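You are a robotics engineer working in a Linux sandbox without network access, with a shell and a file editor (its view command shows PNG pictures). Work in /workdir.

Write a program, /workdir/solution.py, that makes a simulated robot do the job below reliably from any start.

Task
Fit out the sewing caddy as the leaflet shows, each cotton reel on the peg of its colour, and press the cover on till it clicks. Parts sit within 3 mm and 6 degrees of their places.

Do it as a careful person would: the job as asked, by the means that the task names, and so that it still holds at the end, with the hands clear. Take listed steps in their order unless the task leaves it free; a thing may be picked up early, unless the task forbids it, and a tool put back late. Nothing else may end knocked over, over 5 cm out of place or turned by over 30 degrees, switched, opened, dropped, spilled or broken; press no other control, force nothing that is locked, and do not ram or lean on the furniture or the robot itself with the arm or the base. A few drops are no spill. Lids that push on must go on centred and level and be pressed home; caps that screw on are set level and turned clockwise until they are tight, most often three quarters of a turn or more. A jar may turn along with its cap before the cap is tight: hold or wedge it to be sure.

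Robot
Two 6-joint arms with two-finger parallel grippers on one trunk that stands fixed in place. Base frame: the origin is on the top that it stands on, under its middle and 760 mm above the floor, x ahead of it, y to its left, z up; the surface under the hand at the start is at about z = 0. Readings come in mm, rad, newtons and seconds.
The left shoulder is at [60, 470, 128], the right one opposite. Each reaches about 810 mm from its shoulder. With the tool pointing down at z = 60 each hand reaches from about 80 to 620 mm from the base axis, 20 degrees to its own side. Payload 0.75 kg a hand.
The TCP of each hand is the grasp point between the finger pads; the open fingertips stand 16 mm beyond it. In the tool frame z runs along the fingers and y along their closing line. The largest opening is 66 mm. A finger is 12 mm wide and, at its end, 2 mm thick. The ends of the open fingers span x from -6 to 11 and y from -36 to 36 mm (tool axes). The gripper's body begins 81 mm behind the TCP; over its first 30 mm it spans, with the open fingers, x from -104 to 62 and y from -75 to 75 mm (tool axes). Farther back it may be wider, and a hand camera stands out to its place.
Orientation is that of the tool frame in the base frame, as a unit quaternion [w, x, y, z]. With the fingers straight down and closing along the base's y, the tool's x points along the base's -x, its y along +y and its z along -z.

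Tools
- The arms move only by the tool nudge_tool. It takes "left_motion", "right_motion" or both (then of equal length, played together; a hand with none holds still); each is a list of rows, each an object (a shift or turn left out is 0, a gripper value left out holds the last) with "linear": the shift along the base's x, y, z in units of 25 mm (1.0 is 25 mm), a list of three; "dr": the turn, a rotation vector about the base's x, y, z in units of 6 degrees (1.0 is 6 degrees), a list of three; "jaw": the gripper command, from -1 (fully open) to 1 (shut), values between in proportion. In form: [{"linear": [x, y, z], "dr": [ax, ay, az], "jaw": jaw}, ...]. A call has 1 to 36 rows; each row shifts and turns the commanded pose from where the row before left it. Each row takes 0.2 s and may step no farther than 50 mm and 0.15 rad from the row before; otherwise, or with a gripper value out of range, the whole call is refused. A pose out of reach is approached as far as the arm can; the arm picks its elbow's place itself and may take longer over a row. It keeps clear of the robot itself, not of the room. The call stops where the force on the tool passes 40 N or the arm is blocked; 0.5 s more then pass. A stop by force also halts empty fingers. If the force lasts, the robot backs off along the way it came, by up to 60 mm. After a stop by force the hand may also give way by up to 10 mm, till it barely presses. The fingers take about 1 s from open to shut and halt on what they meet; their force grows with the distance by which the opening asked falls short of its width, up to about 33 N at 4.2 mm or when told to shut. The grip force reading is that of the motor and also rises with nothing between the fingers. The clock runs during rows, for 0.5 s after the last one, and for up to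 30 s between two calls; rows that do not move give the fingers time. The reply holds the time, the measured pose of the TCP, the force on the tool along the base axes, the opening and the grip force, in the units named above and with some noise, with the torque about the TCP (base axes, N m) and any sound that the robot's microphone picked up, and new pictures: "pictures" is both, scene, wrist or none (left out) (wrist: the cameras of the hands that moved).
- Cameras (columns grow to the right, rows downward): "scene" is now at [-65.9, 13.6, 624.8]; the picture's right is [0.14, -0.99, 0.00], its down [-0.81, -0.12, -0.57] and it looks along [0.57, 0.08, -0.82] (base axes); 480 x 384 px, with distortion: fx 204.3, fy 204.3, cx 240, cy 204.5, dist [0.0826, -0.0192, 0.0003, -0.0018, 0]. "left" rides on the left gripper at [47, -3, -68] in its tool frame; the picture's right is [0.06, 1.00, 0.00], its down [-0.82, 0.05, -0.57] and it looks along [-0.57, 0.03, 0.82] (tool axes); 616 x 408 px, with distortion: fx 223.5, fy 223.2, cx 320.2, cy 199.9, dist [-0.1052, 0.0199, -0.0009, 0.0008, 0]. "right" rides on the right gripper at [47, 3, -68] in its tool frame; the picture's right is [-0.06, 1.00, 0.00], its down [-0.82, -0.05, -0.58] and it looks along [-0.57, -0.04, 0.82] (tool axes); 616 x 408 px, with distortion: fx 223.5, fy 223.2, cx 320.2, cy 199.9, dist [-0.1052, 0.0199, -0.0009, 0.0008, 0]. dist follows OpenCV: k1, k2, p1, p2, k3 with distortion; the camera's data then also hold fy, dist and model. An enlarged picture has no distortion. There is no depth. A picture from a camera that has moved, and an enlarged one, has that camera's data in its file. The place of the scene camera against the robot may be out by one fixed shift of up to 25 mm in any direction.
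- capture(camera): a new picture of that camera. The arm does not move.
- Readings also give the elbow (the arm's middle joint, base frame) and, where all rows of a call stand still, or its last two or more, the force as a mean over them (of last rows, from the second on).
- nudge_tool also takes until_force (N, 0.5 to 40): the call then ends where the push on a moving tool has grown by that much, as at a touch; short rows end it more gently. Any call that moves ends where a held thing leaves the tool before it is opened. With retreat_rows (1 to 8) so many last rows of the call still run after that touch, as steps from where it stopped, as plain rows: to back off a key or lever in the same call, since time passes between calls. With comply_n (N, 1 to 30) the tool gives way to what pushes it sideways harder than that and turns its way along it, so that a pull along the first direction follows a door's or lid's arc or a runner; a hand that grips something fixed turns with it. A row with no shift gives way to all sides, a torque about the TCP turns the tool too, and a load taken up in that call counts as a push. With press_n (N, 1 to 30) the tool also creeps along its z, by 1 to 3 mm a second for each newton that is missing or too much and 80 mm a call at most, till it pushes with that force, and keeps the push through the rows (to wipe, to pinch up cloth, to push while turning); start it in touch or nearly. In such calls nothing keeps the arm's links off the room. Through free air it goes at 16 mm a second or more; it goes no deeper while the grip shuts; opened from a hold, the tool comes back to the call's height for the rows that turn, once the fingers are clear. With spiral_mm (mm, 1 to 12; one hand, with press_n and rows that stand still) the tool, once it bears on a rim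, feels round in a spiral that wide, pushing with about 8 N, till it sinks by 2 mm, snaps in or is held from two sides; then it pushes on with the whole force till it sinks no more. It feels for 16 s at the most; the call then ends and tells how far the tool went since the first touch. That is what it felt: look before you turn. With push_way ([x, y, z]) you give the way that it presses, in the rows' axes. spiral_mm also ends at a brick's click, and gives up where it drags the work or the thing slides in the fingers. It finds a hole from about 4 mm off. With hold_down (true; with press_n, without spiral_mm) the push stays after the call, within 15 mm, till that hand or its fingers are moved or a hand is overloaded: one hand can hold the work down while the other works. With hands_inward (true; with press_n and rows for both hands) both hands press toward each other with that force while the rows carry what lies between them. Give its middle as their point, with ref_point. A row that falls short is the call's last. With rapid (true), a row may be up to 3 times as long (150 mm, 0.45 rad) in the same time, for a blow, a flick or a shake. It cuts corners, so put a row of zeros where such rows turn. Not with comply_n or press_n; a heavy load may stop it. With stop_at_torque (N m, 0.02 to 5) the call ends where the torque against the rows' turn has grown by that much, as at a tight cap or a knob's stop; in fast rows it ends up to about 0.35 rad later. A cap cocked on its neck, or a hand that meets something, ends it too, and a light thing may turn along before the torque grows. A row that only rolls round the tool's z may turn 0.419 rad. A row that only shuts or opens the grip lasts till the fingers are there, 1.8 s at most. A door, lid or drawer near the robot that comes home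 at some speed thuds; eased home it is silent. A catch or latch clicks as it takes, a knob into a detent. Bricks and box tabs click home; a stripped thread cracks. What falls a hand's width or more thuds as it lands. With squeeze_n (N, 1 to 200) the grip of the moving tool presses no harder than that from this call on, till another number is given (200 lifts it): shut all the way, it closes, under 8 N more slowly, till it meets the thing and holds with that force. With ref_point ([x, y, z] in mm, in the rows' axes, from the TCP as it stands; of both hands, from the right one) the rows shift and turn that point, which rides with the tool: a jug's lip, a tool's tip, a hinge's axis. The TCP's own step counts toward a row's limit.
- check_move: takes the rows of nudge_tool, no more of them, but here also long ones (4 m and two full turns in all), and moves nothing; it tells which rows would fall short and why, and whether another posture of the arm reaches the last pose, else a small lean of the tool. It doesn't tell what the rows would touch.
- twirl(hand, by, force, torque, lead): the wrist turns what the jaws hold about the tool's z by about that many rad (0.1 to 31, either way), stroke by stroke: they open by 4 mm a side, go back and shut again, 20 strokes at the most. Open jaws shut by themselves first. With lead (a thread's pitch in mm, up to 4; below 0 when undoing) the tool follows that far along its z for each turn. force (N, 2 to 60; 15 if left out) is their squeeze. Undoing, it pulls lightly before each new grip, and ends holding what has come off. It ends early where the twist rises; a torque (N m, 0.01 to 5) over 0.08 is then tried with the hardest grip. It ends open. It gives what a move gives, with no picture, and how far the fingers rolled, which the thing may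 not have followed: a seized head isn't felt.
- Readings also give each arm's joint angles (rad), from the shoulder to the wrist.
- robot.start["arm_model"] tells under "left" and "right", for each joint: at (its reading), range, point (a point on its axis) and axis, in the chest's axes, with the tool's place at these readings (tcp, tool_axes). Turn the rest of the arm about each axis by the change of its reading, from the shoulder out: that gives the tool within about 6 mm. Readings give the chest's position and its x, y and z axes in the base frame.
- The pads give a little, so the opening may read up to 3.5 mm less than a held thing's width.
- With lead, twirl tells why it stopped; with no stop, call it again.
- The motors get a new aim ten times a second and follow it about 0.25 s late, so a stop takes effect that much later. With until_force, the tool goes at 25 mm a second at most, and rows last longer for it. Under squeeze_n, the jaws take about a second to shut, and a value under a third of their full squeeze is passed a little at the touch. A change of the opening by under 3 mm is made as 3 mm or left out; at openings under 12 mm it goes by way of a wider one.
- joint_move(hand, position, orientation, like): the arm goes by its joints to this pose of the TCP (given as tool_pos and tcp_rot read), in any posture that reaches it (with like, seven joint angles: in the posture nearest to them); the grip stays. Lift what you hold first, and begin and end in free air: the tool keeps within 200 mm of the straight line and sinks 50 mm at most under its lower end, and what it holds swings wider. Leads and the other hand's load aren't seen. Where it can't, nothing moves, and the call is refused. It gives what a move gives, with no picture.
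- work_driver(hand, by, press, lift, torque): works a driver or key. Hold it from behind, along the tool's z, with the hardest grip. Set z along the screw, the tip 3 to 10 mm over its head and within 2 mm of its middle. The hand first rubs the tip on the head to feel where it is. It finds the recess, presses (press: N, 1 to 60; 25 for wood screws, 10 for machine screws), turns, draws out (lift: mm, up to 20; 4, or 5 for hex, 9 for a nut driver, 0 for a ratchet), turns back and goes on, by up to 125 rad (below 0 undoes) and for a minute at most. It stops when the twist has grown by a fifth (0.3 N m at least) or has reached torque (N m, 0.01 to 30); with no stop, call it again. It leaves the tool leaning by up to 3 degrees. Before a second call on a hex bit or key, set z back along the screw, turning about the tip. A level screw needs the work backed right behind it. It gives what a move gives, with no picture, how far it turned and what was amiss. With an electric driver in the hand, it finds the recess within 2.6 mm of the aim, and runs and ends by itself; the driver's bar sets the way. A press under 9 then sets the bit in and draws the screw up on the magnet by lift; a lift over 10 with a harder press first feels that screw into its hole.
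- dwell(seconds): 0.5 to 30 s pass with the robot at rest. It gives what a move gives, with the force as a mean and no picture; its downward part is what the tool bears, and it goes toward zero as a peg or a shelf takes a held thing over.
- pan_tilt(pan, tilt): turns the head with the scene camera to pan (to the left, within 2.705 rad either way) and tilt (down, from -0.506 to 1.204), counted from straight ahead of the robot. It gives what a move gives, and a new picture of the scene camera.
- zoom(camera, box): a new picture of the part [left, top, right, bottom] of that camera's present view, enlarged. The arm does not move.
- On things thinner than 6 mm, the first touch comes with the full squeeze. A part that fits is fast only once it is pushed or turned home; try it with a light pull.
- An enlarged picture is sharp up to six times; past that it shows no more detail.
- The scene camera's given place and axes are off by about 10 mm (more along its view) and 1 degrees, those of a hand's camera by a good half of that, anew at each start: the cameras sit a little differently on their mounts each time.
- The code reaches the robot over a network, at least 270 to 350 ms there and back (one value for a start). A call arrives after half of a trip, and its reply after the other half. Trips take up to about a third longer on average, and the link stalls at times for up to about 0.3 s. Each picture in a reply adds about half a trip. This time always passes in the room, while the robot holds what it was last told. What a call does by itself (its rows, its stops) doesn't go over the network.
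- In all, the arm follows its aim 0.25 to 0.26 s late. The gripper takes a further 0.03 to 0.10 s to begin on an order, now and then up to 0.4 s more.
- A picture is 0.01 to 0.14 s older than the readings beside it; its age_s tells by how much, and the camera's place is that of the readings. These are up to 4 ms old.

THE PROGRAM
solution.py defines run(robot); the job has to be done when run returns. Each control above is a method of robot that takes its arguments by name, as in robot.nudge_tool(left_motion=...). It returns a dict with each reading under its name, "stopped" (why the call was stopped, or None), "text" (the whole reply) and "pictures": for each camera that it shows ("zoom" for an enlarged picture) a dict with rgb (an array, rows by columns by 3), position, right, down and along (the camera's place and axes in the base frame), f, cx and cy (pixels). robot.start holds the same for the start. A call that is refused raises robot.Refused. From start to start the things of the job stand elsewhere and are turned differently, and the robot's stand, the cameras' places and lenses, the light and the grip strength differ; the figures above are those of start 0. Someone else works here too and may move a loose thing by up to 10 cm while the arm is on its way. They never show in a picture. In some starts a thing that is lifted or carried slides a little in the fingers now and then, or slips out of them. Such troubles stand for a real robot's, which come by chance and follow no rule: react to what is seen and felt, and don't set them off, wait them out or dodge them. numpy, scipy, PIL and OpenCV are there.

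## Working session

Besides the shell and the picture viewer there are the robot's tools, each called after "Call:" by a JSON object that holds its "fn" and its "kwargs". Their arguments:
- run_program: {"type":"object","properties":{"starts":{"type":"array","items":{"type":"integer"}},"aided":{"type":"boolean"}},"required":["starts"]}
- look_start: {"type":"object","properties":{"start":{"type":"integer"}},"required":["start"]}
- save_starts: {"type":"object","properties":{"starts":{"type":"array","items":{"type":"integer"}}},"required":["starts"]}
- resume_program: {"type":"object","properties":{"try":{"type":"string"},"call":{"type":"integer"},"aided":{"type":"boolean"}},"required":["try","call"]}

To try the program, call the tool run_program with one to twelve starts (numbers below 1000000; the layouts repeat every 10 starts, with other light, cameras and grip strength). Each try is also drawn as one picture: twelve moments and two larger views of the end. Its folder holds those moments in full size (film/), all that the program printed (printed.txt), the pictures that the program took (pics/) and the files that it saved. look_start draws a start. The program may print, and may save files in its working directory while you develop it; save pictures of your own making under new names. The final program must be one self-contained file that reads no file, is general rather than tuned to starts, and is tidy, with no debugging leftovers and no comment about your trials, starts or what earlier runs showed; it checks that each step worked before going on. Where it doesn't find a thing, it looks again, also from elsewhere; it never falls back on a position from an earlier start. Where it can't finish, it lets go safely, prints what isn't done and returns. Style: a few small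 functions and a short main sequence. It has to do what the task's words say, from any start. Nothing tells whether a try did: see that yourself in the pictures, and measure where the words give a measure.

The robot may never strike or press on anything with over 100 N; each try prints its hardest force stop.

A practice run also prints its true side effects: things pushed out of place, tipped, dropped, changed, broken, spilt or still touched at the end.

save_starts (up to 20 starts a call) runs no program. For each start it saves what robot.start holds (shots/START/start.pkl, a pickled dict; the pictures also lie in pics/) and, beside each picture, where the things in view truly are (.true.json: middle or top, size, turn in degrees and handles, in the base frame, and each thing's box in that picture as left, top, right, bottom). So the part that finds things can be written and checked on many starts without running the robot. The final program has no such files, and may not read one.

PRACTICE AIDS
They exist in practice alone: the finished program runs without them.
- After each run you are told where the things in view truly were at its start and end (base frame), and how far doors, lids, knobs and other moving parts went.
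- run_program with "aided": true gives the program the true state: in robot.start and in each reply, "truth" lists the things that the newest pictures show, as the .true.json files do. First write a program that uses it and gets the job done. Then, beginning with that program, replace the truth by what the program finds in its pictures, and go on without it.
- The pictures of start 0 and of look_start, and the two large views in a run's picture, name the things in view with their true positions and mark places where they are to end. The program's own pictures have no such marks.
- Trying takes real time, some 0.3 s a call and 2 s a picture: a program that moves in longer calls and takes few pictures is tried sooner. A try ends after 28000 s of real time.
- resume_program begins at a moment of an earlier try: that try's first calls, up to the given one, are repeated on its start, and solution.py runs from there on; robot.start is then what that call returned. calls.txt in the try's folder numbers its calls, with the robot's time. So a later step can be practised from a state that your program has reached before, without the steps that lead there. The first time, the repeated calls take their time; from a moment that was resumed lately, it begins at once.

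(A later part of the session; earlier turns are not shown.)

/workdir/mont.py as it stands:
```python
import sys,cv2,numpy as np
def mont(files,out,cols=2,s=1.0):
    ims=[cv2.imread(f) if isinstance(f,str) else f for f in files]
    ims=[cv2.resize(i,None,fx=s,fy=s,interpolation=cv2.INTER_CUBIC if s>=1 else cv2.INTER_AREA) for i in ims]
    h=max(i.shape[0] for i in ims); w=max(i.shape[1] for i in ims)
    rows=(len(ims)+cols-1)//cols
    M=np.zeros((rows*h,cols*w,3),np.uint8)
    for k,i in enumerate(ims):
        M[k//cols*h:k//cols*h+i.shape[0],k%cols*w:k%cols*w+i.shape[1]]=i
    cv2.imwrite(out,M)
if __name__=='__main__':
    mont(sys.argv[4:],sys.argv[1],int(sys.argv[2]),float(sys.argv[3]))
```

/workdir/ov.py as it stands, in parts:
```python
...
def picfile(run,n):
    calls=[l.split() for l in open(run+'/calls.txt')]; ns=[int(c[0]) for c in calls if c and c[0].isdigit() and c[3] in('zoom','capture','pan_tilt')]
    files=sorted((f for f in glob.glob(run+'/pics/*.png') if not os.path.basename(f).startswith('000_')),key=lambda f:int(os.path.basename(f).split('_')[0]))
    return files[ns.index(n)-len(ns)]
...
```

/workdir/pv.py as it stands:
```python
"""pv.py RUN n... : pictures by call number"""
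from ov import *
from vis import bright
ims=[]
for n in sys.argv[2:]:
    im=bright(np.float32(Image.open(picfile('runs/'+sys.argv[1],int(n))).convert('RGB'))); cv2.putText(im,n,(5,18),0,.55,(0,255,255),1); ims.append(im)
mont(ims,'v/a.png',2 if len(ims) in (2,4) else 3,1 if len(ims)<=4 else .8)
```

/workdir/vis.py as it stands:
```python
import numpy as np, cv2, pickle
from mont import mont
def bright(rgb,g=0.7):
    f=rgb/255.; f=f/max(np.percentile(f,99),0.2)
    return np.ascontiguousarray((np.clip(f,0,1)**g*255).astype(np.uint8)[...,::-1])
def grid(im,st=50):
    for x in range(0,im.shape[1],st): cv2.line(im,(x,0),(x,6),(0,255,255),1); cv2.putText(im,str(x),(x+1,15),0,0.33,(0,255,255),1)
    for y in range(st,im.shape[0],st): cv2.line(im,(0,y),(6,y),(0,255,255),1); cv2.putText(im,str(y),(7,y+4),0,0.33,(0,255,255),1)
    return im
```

```bash
cd /workdir; export OMP_NUM_THREADS=1 OPENBLAS_NUM_THREADS=1; sed -n 1286,1370p solution.py; sed -n 1474,1745p solution.py
```

```text
class Retry(Exception):
    """Something is not as expected; the step is to be begun anew after a look at the bench."""


class Bench:
    """The arms, the head's view, and where the parts are believed to be."""

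    def __init__(self, robot):
        self.robot, self.head, self.heights, self.load = robot, None, None, None
        self.arms = [Arm(robot, side) for side in ('left', 'right')]
        self.done, self.loose = {}, []      # poses by step, and kinds and poses of loose parts
        self.failed, self.vacant = [], []   # grips that failed, and places where the part was not

    @property
    def todo(self):
        return [step for step in LEAFLET if step not in self.done]

    def things(self):
        """Shapes and poses of the tray, the holders and all parts but the one being handled."""
        fitted = [(step.kind.shape, T) for step, T in self.done.items()]
        return FIXTURES + fitted + [(kind.shape, T) for kind, T in self.loose]

    def maps(self):
        return relief(self.heights, self.things())

    def follow_tray(self, shot):
        """Corrects the head's pose from its picture, as the tray has some play in its jig."""
        found = fit([shot], TRAY, np.eye(4), spread(1.5, 1.5, .01, .01, .01, .5))
        if found.share > .5 and found.count > 60:
            self.head.camera = shot.camera = inverse(found.pose) @ shot.camera
        return found.share > .3

    def follow_rack(self, shot):
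        """Measures the rack anew, as it has some play on its pins."""
        rack, cov = self.done[RACK_STEP], spread(1, 1, .2, .1, .1, .5)
        shot.blockers = [thing for thing in shot.blockers if thing[1] is not rack]
        found = fit([shot], RACK.shape, RACK_STEP.seat, cov, rack, (4, 3, 2, 2))
        if found.share > .5 and found.count > 50:
            self.done[RACK_STEP] = found.pose

    def seat(self, step):
        """Where a part belongs; reels follow the rack."""
        if step.kind in REELS.values():
            return self.done[RACK_STEP] @ inverse(RACK_STEP.seat) @ step.seat
        return step.seat

    def survey(self, next_part=None):
        """Looks over the whole bench with the arms away; the next part's pose may be known."""
        for arm in self.arms:
            park(arm)
        shot, wanted = mosaic(self.robot, self.head, WORK_AREA), [step.kind for step in self.todo]
        if wanted == [COVER]:
            next_part = find_cover(shot)
        self.loose = [] if next_part is None else [(wanted.pop(0), next_part)]
        shot.blockers = self.things()[1:]
        if not self.follow_tray(shot) and COVER in wanted:   # else the cover may hide it
            raise Unfinished('the tray has left its place')
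        shot.blockers = []
        found, explained = recognise(shot, wanted, self.things() + self.vacant)
        self.loose += found
        self.heights = ground(self.arms, shot, explained)

    def sweep(self, kind):
        """Seeks a part that the head does not see with the hands' cameras, place after place."""
        maps = self.maps()
        for x, y in OUTLOOKS:
            arm = self.arms[y < -100]
            park(self.arms[y >= -100])
            views = np.array([viewpoint((x, y, 0), arm.bearing((x, y, 0)), lean * DEG, 190)
                              for lean in range(-10, 60, 10)])
            travel(arm, views[np.argmax(arm.reach(views) < 560)], maps, opening=WIDEST)
            shot = arm.look(points=around(pose((x, y, 0)), 110, 110, 30))
            for _, T in recognise(shot, [kind], self.things() + self.vacant)[0]:
                return T
        self.vacant = []
        raise Retry(f'the {kind.name} was not found')

    def claim(self, kind):
        """Takes a part of this kind off the list of loose ones and gives its pose."""
        for k, (other, _) in enumerate(self.loose):
            if other is kind:
                return self.loose.pop(k)[1]
        return self.sweep(kind)


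def approach(bench, kind, T, seat):
    """Brings a hand near a part and looks at it; gives the plan for the pose seen from there."""
    maps = bench.maps()
    way = plan(bench.arms, kind, T, seat, maps, bench.failed)
    for _ in range(6):
        if not np.isfinite(way.cost):
            break
        arm = way.arm
        park(bench.arms[arm is bench.arms[0]])
        travel(arm, backed_off(way.start @ way.grasp), maps, opening=min(kind.width + 12, WIDEST))
        T = sight(bench, arm, kind, T)
        if arm.refuses(way.start @ way.grasp):
            bench.failed.append(way.start @ way.grasp)
        way = plan([arm], kind, T, seat, maps, bench.failed)
        rest = gap(arm.tool, backed_off(way.start @ way.grasp))
        if np.linalg.norm(rest * [1, 1, 1, 60, 60, 60]) < 25:
            break
    return way


def pick(bench, kind, way):
    """Lowers the hand round the part, with a last look at it, grips it and lifts it."""
    if not np.isfinite(way.cost):
        bench.vacant.append((kind.shape, way.start))
        raise Retry(f'the {kind.name} cannot be gripped')
    arm, goal = way.arm, way.start @ way.grasp
    arm.go(raised(goal, headroom(goal)), raised(goal, 25))
    T = confirm(bench, arm, kind, way.start, slack(kind, way.start, 1.5, 1.5, 1), least=.33)
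    if T is None:
        raise Retry(f'the {kind.name} has been moved')
    goal = pose(T[:3, 3] - way.start[:3, 3]) @ goal
    bench.failed.append(goal)
    if arm.go(raised(goal, 12), goal, pace=12) or not arm.settle(goal, PINCH, 1.2):
        raise Retry(f'the hand does not get round the {kind.name}')
    arm.grip(0)
    if not holds(arm, kind):
        arm.grip(min(kind.width + 12, WIDEST))
        raise Retry(f'the {kind.name} could not be gripped')
    bench.failed.pop()
    bench.load = kind, way
    lift(arm, kind, inverse(way.grasp))
    check_grip(arm, kind)


def look_at_seat(bench, arm, kind, held):
    """Calibrates the arm on the caddy and measures the held part in the same view."""
    check_grip(arm, kind)
    things = bench.things()
    wide = arm.look([*things[1:], (kind.shape, arm.tool @ held)])
    arm.calibrate(wide, TRAY)
    box = around(arm.tool @ held, *kind.half + 8)
    shots = [wide, arm.look(things, box)]
    wide.camera = shots[1].camera
    if kind in REELS.values():
        bench.follow_rack(wide)
    wide.blockers = shots[1].blockers
    if not kind.round:
        shots.append(enlarge(bench.robot, bench.head, box))
        shots[2].blockers = [*wide.blockers, (HAND_BODY, arm.tool), (kind.shape, arm.tool @ held)]
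        if kind is not COVER:
            bench.follow_tray(shots[2])
        shots[2].blockers.pop()
    return in_hand(arm, kind, held, shots)


def misfit(kind, T, seat):
    """By how much a part is off its seat: mm across at either end, mm in height, and degrees."""
    step, ends = gap(seat, T), np.array([Y, -Y]) * kind.span
    across = np.linalg.norm((apply(T, ends) - apply(seat, ends))[:, :2], axis=1).max()
    turn = np.arccos(min(T[:3, 2] @ seat[:3, 2], 1)) if kind.round else np.linalg.norm(step[3:])
    return np.array([across, step[2], turn / DEG])


def carry(bench, kind, way):
    """Takes the held part to above its place."""
    above = raised(way.seat, CLEAR - way.seat[2, 3] + kind.depth(way.seat))
    load = apply(inverse(way.grasp), kind.shape.quads[::3, 0])
    travel(way.arm, above @ way.grasp, bench.maps(), load)


def lower(arm, goal, foot, depth):
    """Lowers a part's foot in short steps while it gets on in line; gives the height left."""
    arm.sink((apply(arm.tool, foot) - apply(goal, foot))[2] - max(depth - 9, -2))
    before = depth + 1.5
    while True:
        miss = apply(arm.tool, foot) - apply(goal, foot)
        if miss[2] > before - 3 or before < 6 or np.linalg.norm(miss[:2]) > 5:
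            return miss[2]
        before = miss[2]
        arm.go(raised(goal, max(before - 10, -4)), pace=8, free=False)


def press_home(arm):
    """Presses ever harder on the cover; tells whether its latches were heard."""
    arm.heard = ''
    for force in (26, 32, 38):
        arm.press(force)
        if 'snap' in arm.heard or 'click' in arm.heard:
            return True
    return False


def aims(arm, kind):
    """Offsets from a seat to aim at: none at first, then along a widening spiral."""
    lead = arm.outward * Y * (kind is LONG)   # it drifts away from the arm going down
    for k in range(8 if kind.round else 16):
        radius = (k > 1) * (.6 + .06 * k)
        shift = lead + radius * np.array([np.cos(2.4 * k), np.sin(2.4 * k), 0])
        yield np.r_[shift, 0, 0, .6 * radius * np.sin(1.7 * k) / max(kind.span, 50)]


def insert(bench, step, way):
    """Steers the held part into its seat, aiming a little differently after each miss."""
    arm, kind, spin = way.arm, step.kind, inverse(bench.seat(step)) @ way.seat
    allowed = (4, max(step.depth - 8, 3), 10) if kind.round else (4, 3 + (kind is COVER), 7)
    held = look_at_seat(bench, arm, kind, inverse(way.grasp))
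    for offset in aims(arm, kind):
        arm.go(raised(bench.seat(step) @ spin, step.depth + 6) @ inverse(held), pace=16)
        held = look_at_seat(bench, arm, kind, held)
        if kind.round and (abs(misfit(kind, way.grasp @ held, np.eye(4))) > (10, 10, 25)).any():
            raise Retry(f'the {kind.name} has slid too far in the fingers')
        seat, foot = bench.seat(step) @ spin, apply(held, -kind.half[2] * Z)
        goal = moved(seat, offset) @ inverse(held)
        arm.settle(raised(goal, step.depth + 3), foot, .6, kind.span)
        if kind is SHORT:   # it is to slide down the wall, out of the long divider's way
            goal = pose(-2.5 * X) @ goal
        if lower(arm, goal, foot, step.depth) < step.depth - 2.5:
            held = look_at_seat(bench, arm, kind, held)
            seated = (misfit(kind, arm.tool @ held, seat) < allowed).all()
            if seated and (kind is not COVER or press_home(arm)):
                return
        arm.go(raised(arm.tool, step.depth + 6 + gap(arm.tool @ held, seat)[2]), pace=8, free=False)
    raise Retry(f'the {kind.name} does not go in')


def rehearse(bench, start, seat):
    """Calibrates the arm in its posture for the cover, which will then hide the caddy."""
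    maps = bench.maps()
    way = plan(bench.arms, COVER, start, seat, maps)
    park(bench.arms[way.arm is bench.arms[0]])
    for height in (60, 15):
        travel(way.arm, raised(way.seat @ way.grasp, height), maps, opening=WIDEST)
        way.arm.calibrate(way.arm.look(bench.things()[1:]), TRAY)


def let_go(bench, arm, kind):
    arm.grip(kind.width + 5)
    bench.load = None
    arm.go(raised(arm.tool, headroom(arm.tool)), pace=16)


def sits(kind, T, seat):
    return T is not None and (abs(misfit(kind, T, seat)) < (4, 4, 6)).all()


def inspect(bench, step, turns):
    """Looks at a part's seat from several sides; gives the part's pose if it is there or nearly."""
    kind, seat, maps, T = step.kind, bench.seat(step), bench.maps(), None
    arm = min(bench.arms, key=lambda arm: np.linalg.norm(arm.shoulder - seat[:3, 3]))
    for turn in turns:
        heading = arm.bearing(seat[:3, 3]) + arm.outward * turn * DEG
        view = viewpoint(seat[:3, 3], heading, 20 * DEG, 75 + kind.half[1] / 3)
        if not kind.round and abs(view[:3, 1] @ seat[:3, 1]) < .45:   # edge-on, it tells too little
            continue
        travel(arm, view, maps, opening=WIDEST)
        arm.calibrate(arm.look(bench.things()[1:]), TRAY)
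        shot = arm.look(bench.things(), around(seat, *kind.half + 12))
        guess = seat @ pose(lengthwise(shot, kind, seat) * Y) if kind is SHORT else seat
        T = match(shot, kind, guess, slack(kind, seat, 1.5, 2, 2), .65 if kind is LONG else .55)
        if sits(kind, T, seat):
            break
    return T if T is not None and T[2, 3] > seat[2, 3] - 4 else None


def set_down(bench, kind, way):
    """Sets the held part down where the plan says."""
    carry(bench, kind, way)
    way.arm.go(raised(way.seat @ way.grasp, -1), pace=12, free=False)
    let_go(bench, way.arm, kind)


def stopover(bench, kind, T, seat):
    """The cost of going by way of the board's free part, and the best pose for the part there."""
    def cost(stop):
        return sum(plan(bench.arms, kind, *leg, maps).cost for leg in ((T, stop), (stop, seat)))

    maps = bench.maps()
    free = np.uint8(abs(maps[-1] - BOARD_TOP) < 1) * (GRID[..., 0] < 150) * (GRID[..., 1] > 0)
    spot = GRID[np.unravel_index(cv2.distanceTransform(free, cv2.DIST_L2, 3).argmax(), free.shape)]
    ways = [pose()] + [pose(turn=k * np.pi / 4 * Z) @ pose(turn=np.pi / 2 * Y) for k in range(8)]
    stops = [pose((*spot, BOARD_TOP + kind.depth(way))) @ way for way in ways]
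    return min(((cost(stop), stop) for stop in stops), key=first)


def stand_clear(bench):
    """Sets down whatever is still held, where it was taken from, and parks the arms."""
    if bench.load:
        kind, way = bench.load
        with contextlib.suppress(Retry):
            if way.arm.opening < kind.width:   # a wider opening tells of a part that is twisted
                check_grip(way.arm, kind)
            lift(way.arm, kind, inverse(way.grasp))
            set_down(bench, kind, way._replace(seat=way.start))
        if bench.load:
            bench.load = None
            way.arm.grip(way.arm.opening + 8)
    for arm in bench.arms:
        if arm.tool[2, 3] < 200:
            arm.go(raised(arm.tool, headroom(arm.tool)), pace=16, free=False)
        arm.anchor(arm.q)
        park(arm)


# ---------------------------------------------------------------- the job

def fetch(bench, kind, seat):
    """Picks up a part, by way of a stopover if it lies badly; gives the plan for it."""
    start = bench.claim(kind)
    if kind is COVER and start[2, 3] < seat[2, 3] - 8:   # it lies beside the caddy, not on it
        rehearse(bench, start, seat)
    way = approach(bench, kind, start, seat)
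    if way.cost > 6 and kind.round:
        cost, stop = stopover(bench, kind, way.start, seat)
        if cost + 2 < way.cost:
            way = approach(bench, kind, way.start, stop)
            pick(bench, kind, way)
            set_down(bench, kind, way)
            way = approach(bench, kind, way.seat, seat)
    pick(bench, kind, way)
    return way


def fit_part(bench, step):
    """Fits a part, and gives the pose in which it is seen to stay."""
    kind = step.kind
    way = fetch(bench, kind, bench.seat(step))
    carry(bench, kind, way)
    insert(bench, step, way)
    let_go(bench, way.arm, kind)
    if kind is COVER:
        return way.seat
    T = confirm(bench, way.arm, kind, way.seat, slack(kind, way.seat, 1.5, 2, 2))
    if not sits(kind, T, way.seat):
        raise Retry(f'the {kind.name} does not sit right')
    return T


def complete(bench, step):
    """Tries a step of the leaflet until it is done, looking at all anew after each trouble.

    A step that has been done before is looked over, and done again if its part has shifted.
    """
    bench.failed, bench.vacant = [], []
    done_before = bench.done.pop(step, None) is not None
    for attempt in range(8):
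        try:
            if attempt or done_before:
                stand_clear(bench)
                turns = () if step.kind is COVER else (-10 * attempt, 60 - 5 * attempt, 20)
                T = inspect(bench, step, turns)
                if sits(step.kind, T, bench.seat(step)):
                    return T
                bench.survey(T)
            elif step.kind not in dict(bench.loose):
                bench.survey()
            return fit_part(bench, step)
        except Retry as retry:
            trouble = retry
    raise Unfinished(trouble)


def run(robot):
```

```bash
cd /workdir; export OMP_NUM_THREADS=1 OPENBLAS_NUM_THREADS=1; python3 pv.py 049_start124 257 263 267 276 277 281 320 328 346 425 428 431
```

```text
Traceback (most recent call last):
  File "/workdir/pv.py", line 6, in <module>
    im=bright(np.float32(Image.open(picfile('runs/'+sys.argv[1],int(n))).convert('RGB'))); cv2.putText(im,n,(5,18),0,.55,(0,255,255),1); ims.append(im)
                                    ~~~~~~~^^^^^^^^^^^^^^^^^^^^^^^^^^^^
  File "/workdir/ov.py", line 9, in picfile
    return files[ns.index(n)-len(ns)]
                 ~~~~~~~~^^^
ValueError: 320 is not in list
```

View /workdir/v/a.png

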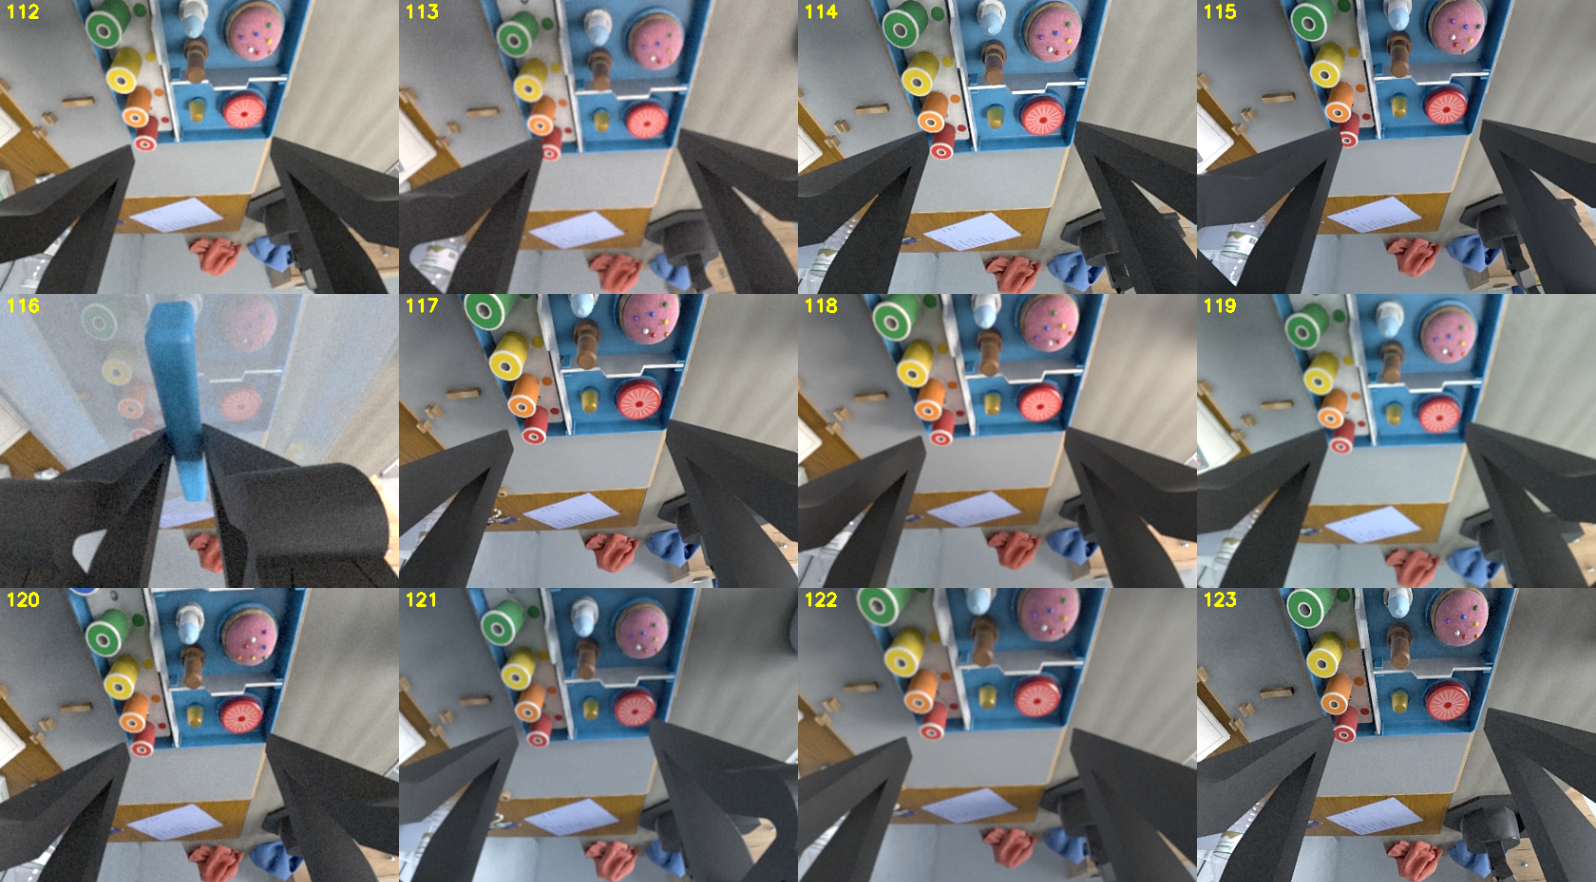

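```bash
cd /workdir; export OMP_NUM_THREADS=1 OPENBLAS_NUM_THREADS=1; cat > last49.py <<'E'
from ov import *
from vis import bright
import json
for name, pick in (('pre',0),('post',1)):
    ims=[]
    for s in range(124,136):
        run=f'runs/049_start{s}'
        calls=[l.split() for l in open(run+'/calls.txt')]
        caps=[int(c[0]) for c in calls if c[3]=='capture']
        files={n:picfile(run,n) for n in caps}
        right=[n for n in caps if files[n].endswith('right.png')]
        if pick==0:
            # last left-hand capture before the cover
            left=[n for n in caps if files[n].endswith('left.png')]
            n=left[-1]; nz=[int(c[0]) for c in calls if c[3]=='zoom' and int(c[0])>n]
            n2=n
        else:
            n2=right[-1]
        im=bright(np.float32(Image.open(files[n2]).convert('RGB'))); cv2.putText(im,f'{s} #{n2}',(5,18),0,.55,(0,255,255),1); ims.append(im)
    mont(ims,f'v/{name}.png',3,.85)
E
python3 last49.py
for s in 124 125 126 127 128 129 130 131 132 133 134 135; do python3 - <<E
calls=[l.split() for l in open('runs/049_start$s/calls.txt')]
runs=[];k=0
for c in calls:
    if c[3]=='zoom': k+=1
    else:
        if k>10: runs.append((int(c[0])-k,k))
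        k=0
print($s,len(calls),runs)
E
done
```

```text
124 740 [(33, 35), (283, 35), (434, 35)]
125 676 [(33, 42)]
126 639 [(33, 30)]
127 673 [(33, 24)]
128 664 [(33, 24)]
129 658 [(33, 30)]
130 736 [(33, 30), (109, 30)]
131 649 [(33, 35)]
132 634 [(33, 35)]
133 685 [(33, 35), (220, 35)]
134 648 [(33, 35)]
135 640 [(33, 24)]
```

View /workdir/v/pre.png

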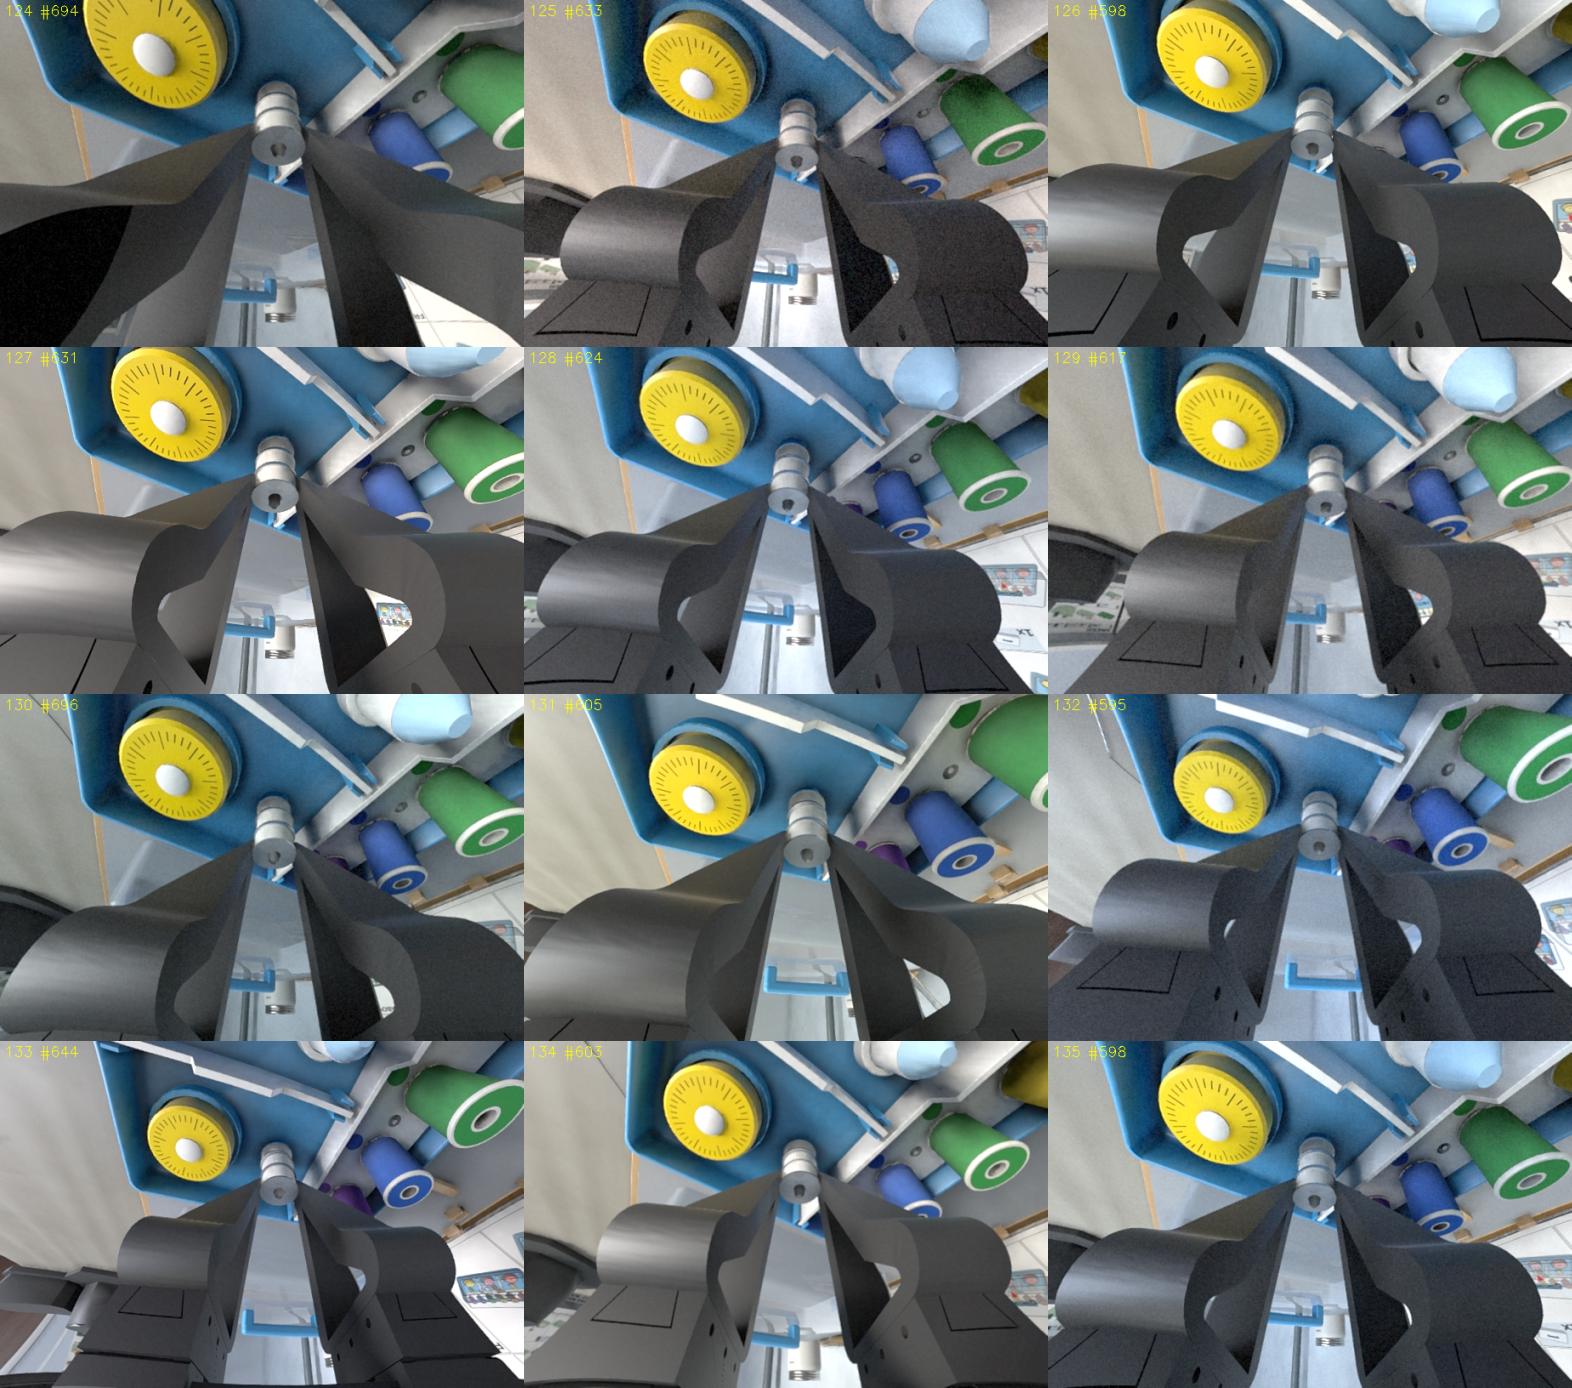

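View /workdir/v/post.png

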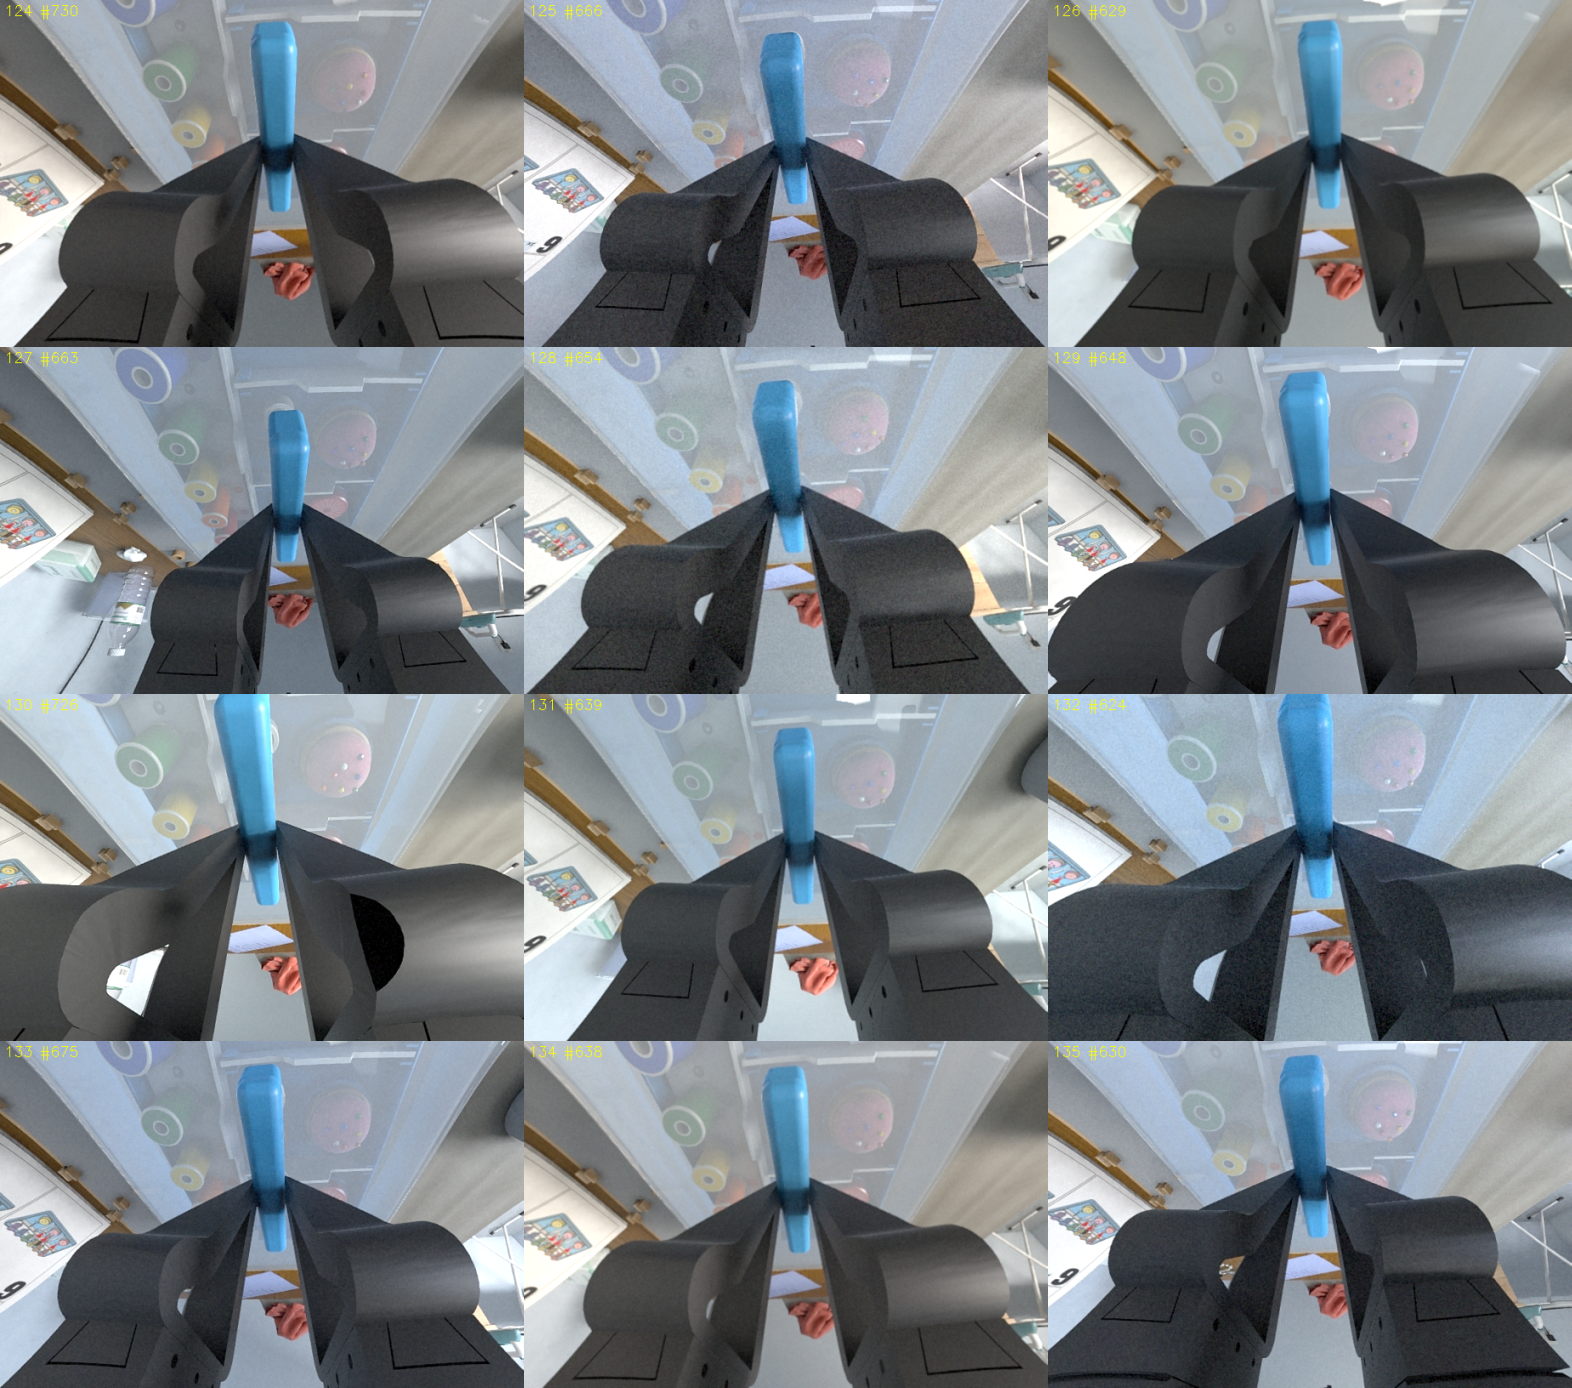

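```bash
cd /workdir; export OMP_NUM_THREADS=1 OPENBLAS_NUM_THREADS=1; cat > last49b.py <<'E'
from ov import *
from vis import bright
ims=[];ends=[]
for s in range(124,136):
    run=f'runs/049_start{s}'
    calls=[l.split() for l in open(run+'/calls.txt')]
    caps=[int(c[0]) for c in calls if c[3]=='capture']
    files={n:picfile(run,n) for n in caps}
    left=[n for n in caps if files[n].endswith('left.png')][-1]
    n2=[n for n in caps if n>left][0]
    im=bright(np.float32(Image.open(files[n2]).convert('RGB'))); cv2.putText(im,f'{s} #{n2}',(5,18),0,.55,(0,255,255),1); ims.append(im)
    f=sorted(glob.glob(run+'/film/*.png'))[-1]
    im=cv2.imread(f); h,w=im.shape[:2]
    im=cv2.resize(im[int(.25*h):int(.8*h),int(.2*w):int(.85*w)],None,fx=1.6,fy=1.6,interpolation=cv2.INTER_CUBIC); im=cv2.convertScaleAbs(im,alpha=1.4); cv2.putText(im,f'{s}',(5,18),0,.55,(0,255,255),1); ends.append(im)
mont(ims,'v/pre.png',3,.85); mont(ends,'v/post.png',3,1)
E
python3 last49b.py
cat > before.py <<'E'
from ov import *
from vis import bright
run='runs/'+sys.argv[1]; at=int(sys.argv[2]); k=int(sys.argv[3])
calls=[l.split() for l in open(run+'/calls.txt')]
ns=[int(c[0]) for c in calls if c[3] in('zoom','capture')]
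a=[n for n in ns if n<at][-k:]; b=[n for n in ns if n>at+int(sys.argv[4])][:12-k]
ims=[]
for n in a+b:
    im=bright(np.float32(Image.open(picfile(run,n)).convert('RGB'))); im=cv2.resize(im,(616,408)); cv2.putText(im,str(n),(5,18),0,.55,(0,255,255),1); ims.append(im)
mont(ims,sys.argv[5],3,.8)
E
python3 before.py 049_start124 283 10 35 v/b1.png; python3 before.py 049_start124 434 8 35 v/b2.png; python3 before.py 049_start130 109 9 30 v/b3.png; python3 before.py 049_start133 220 9 35 v/b4.png
```

```text
(no output)
```

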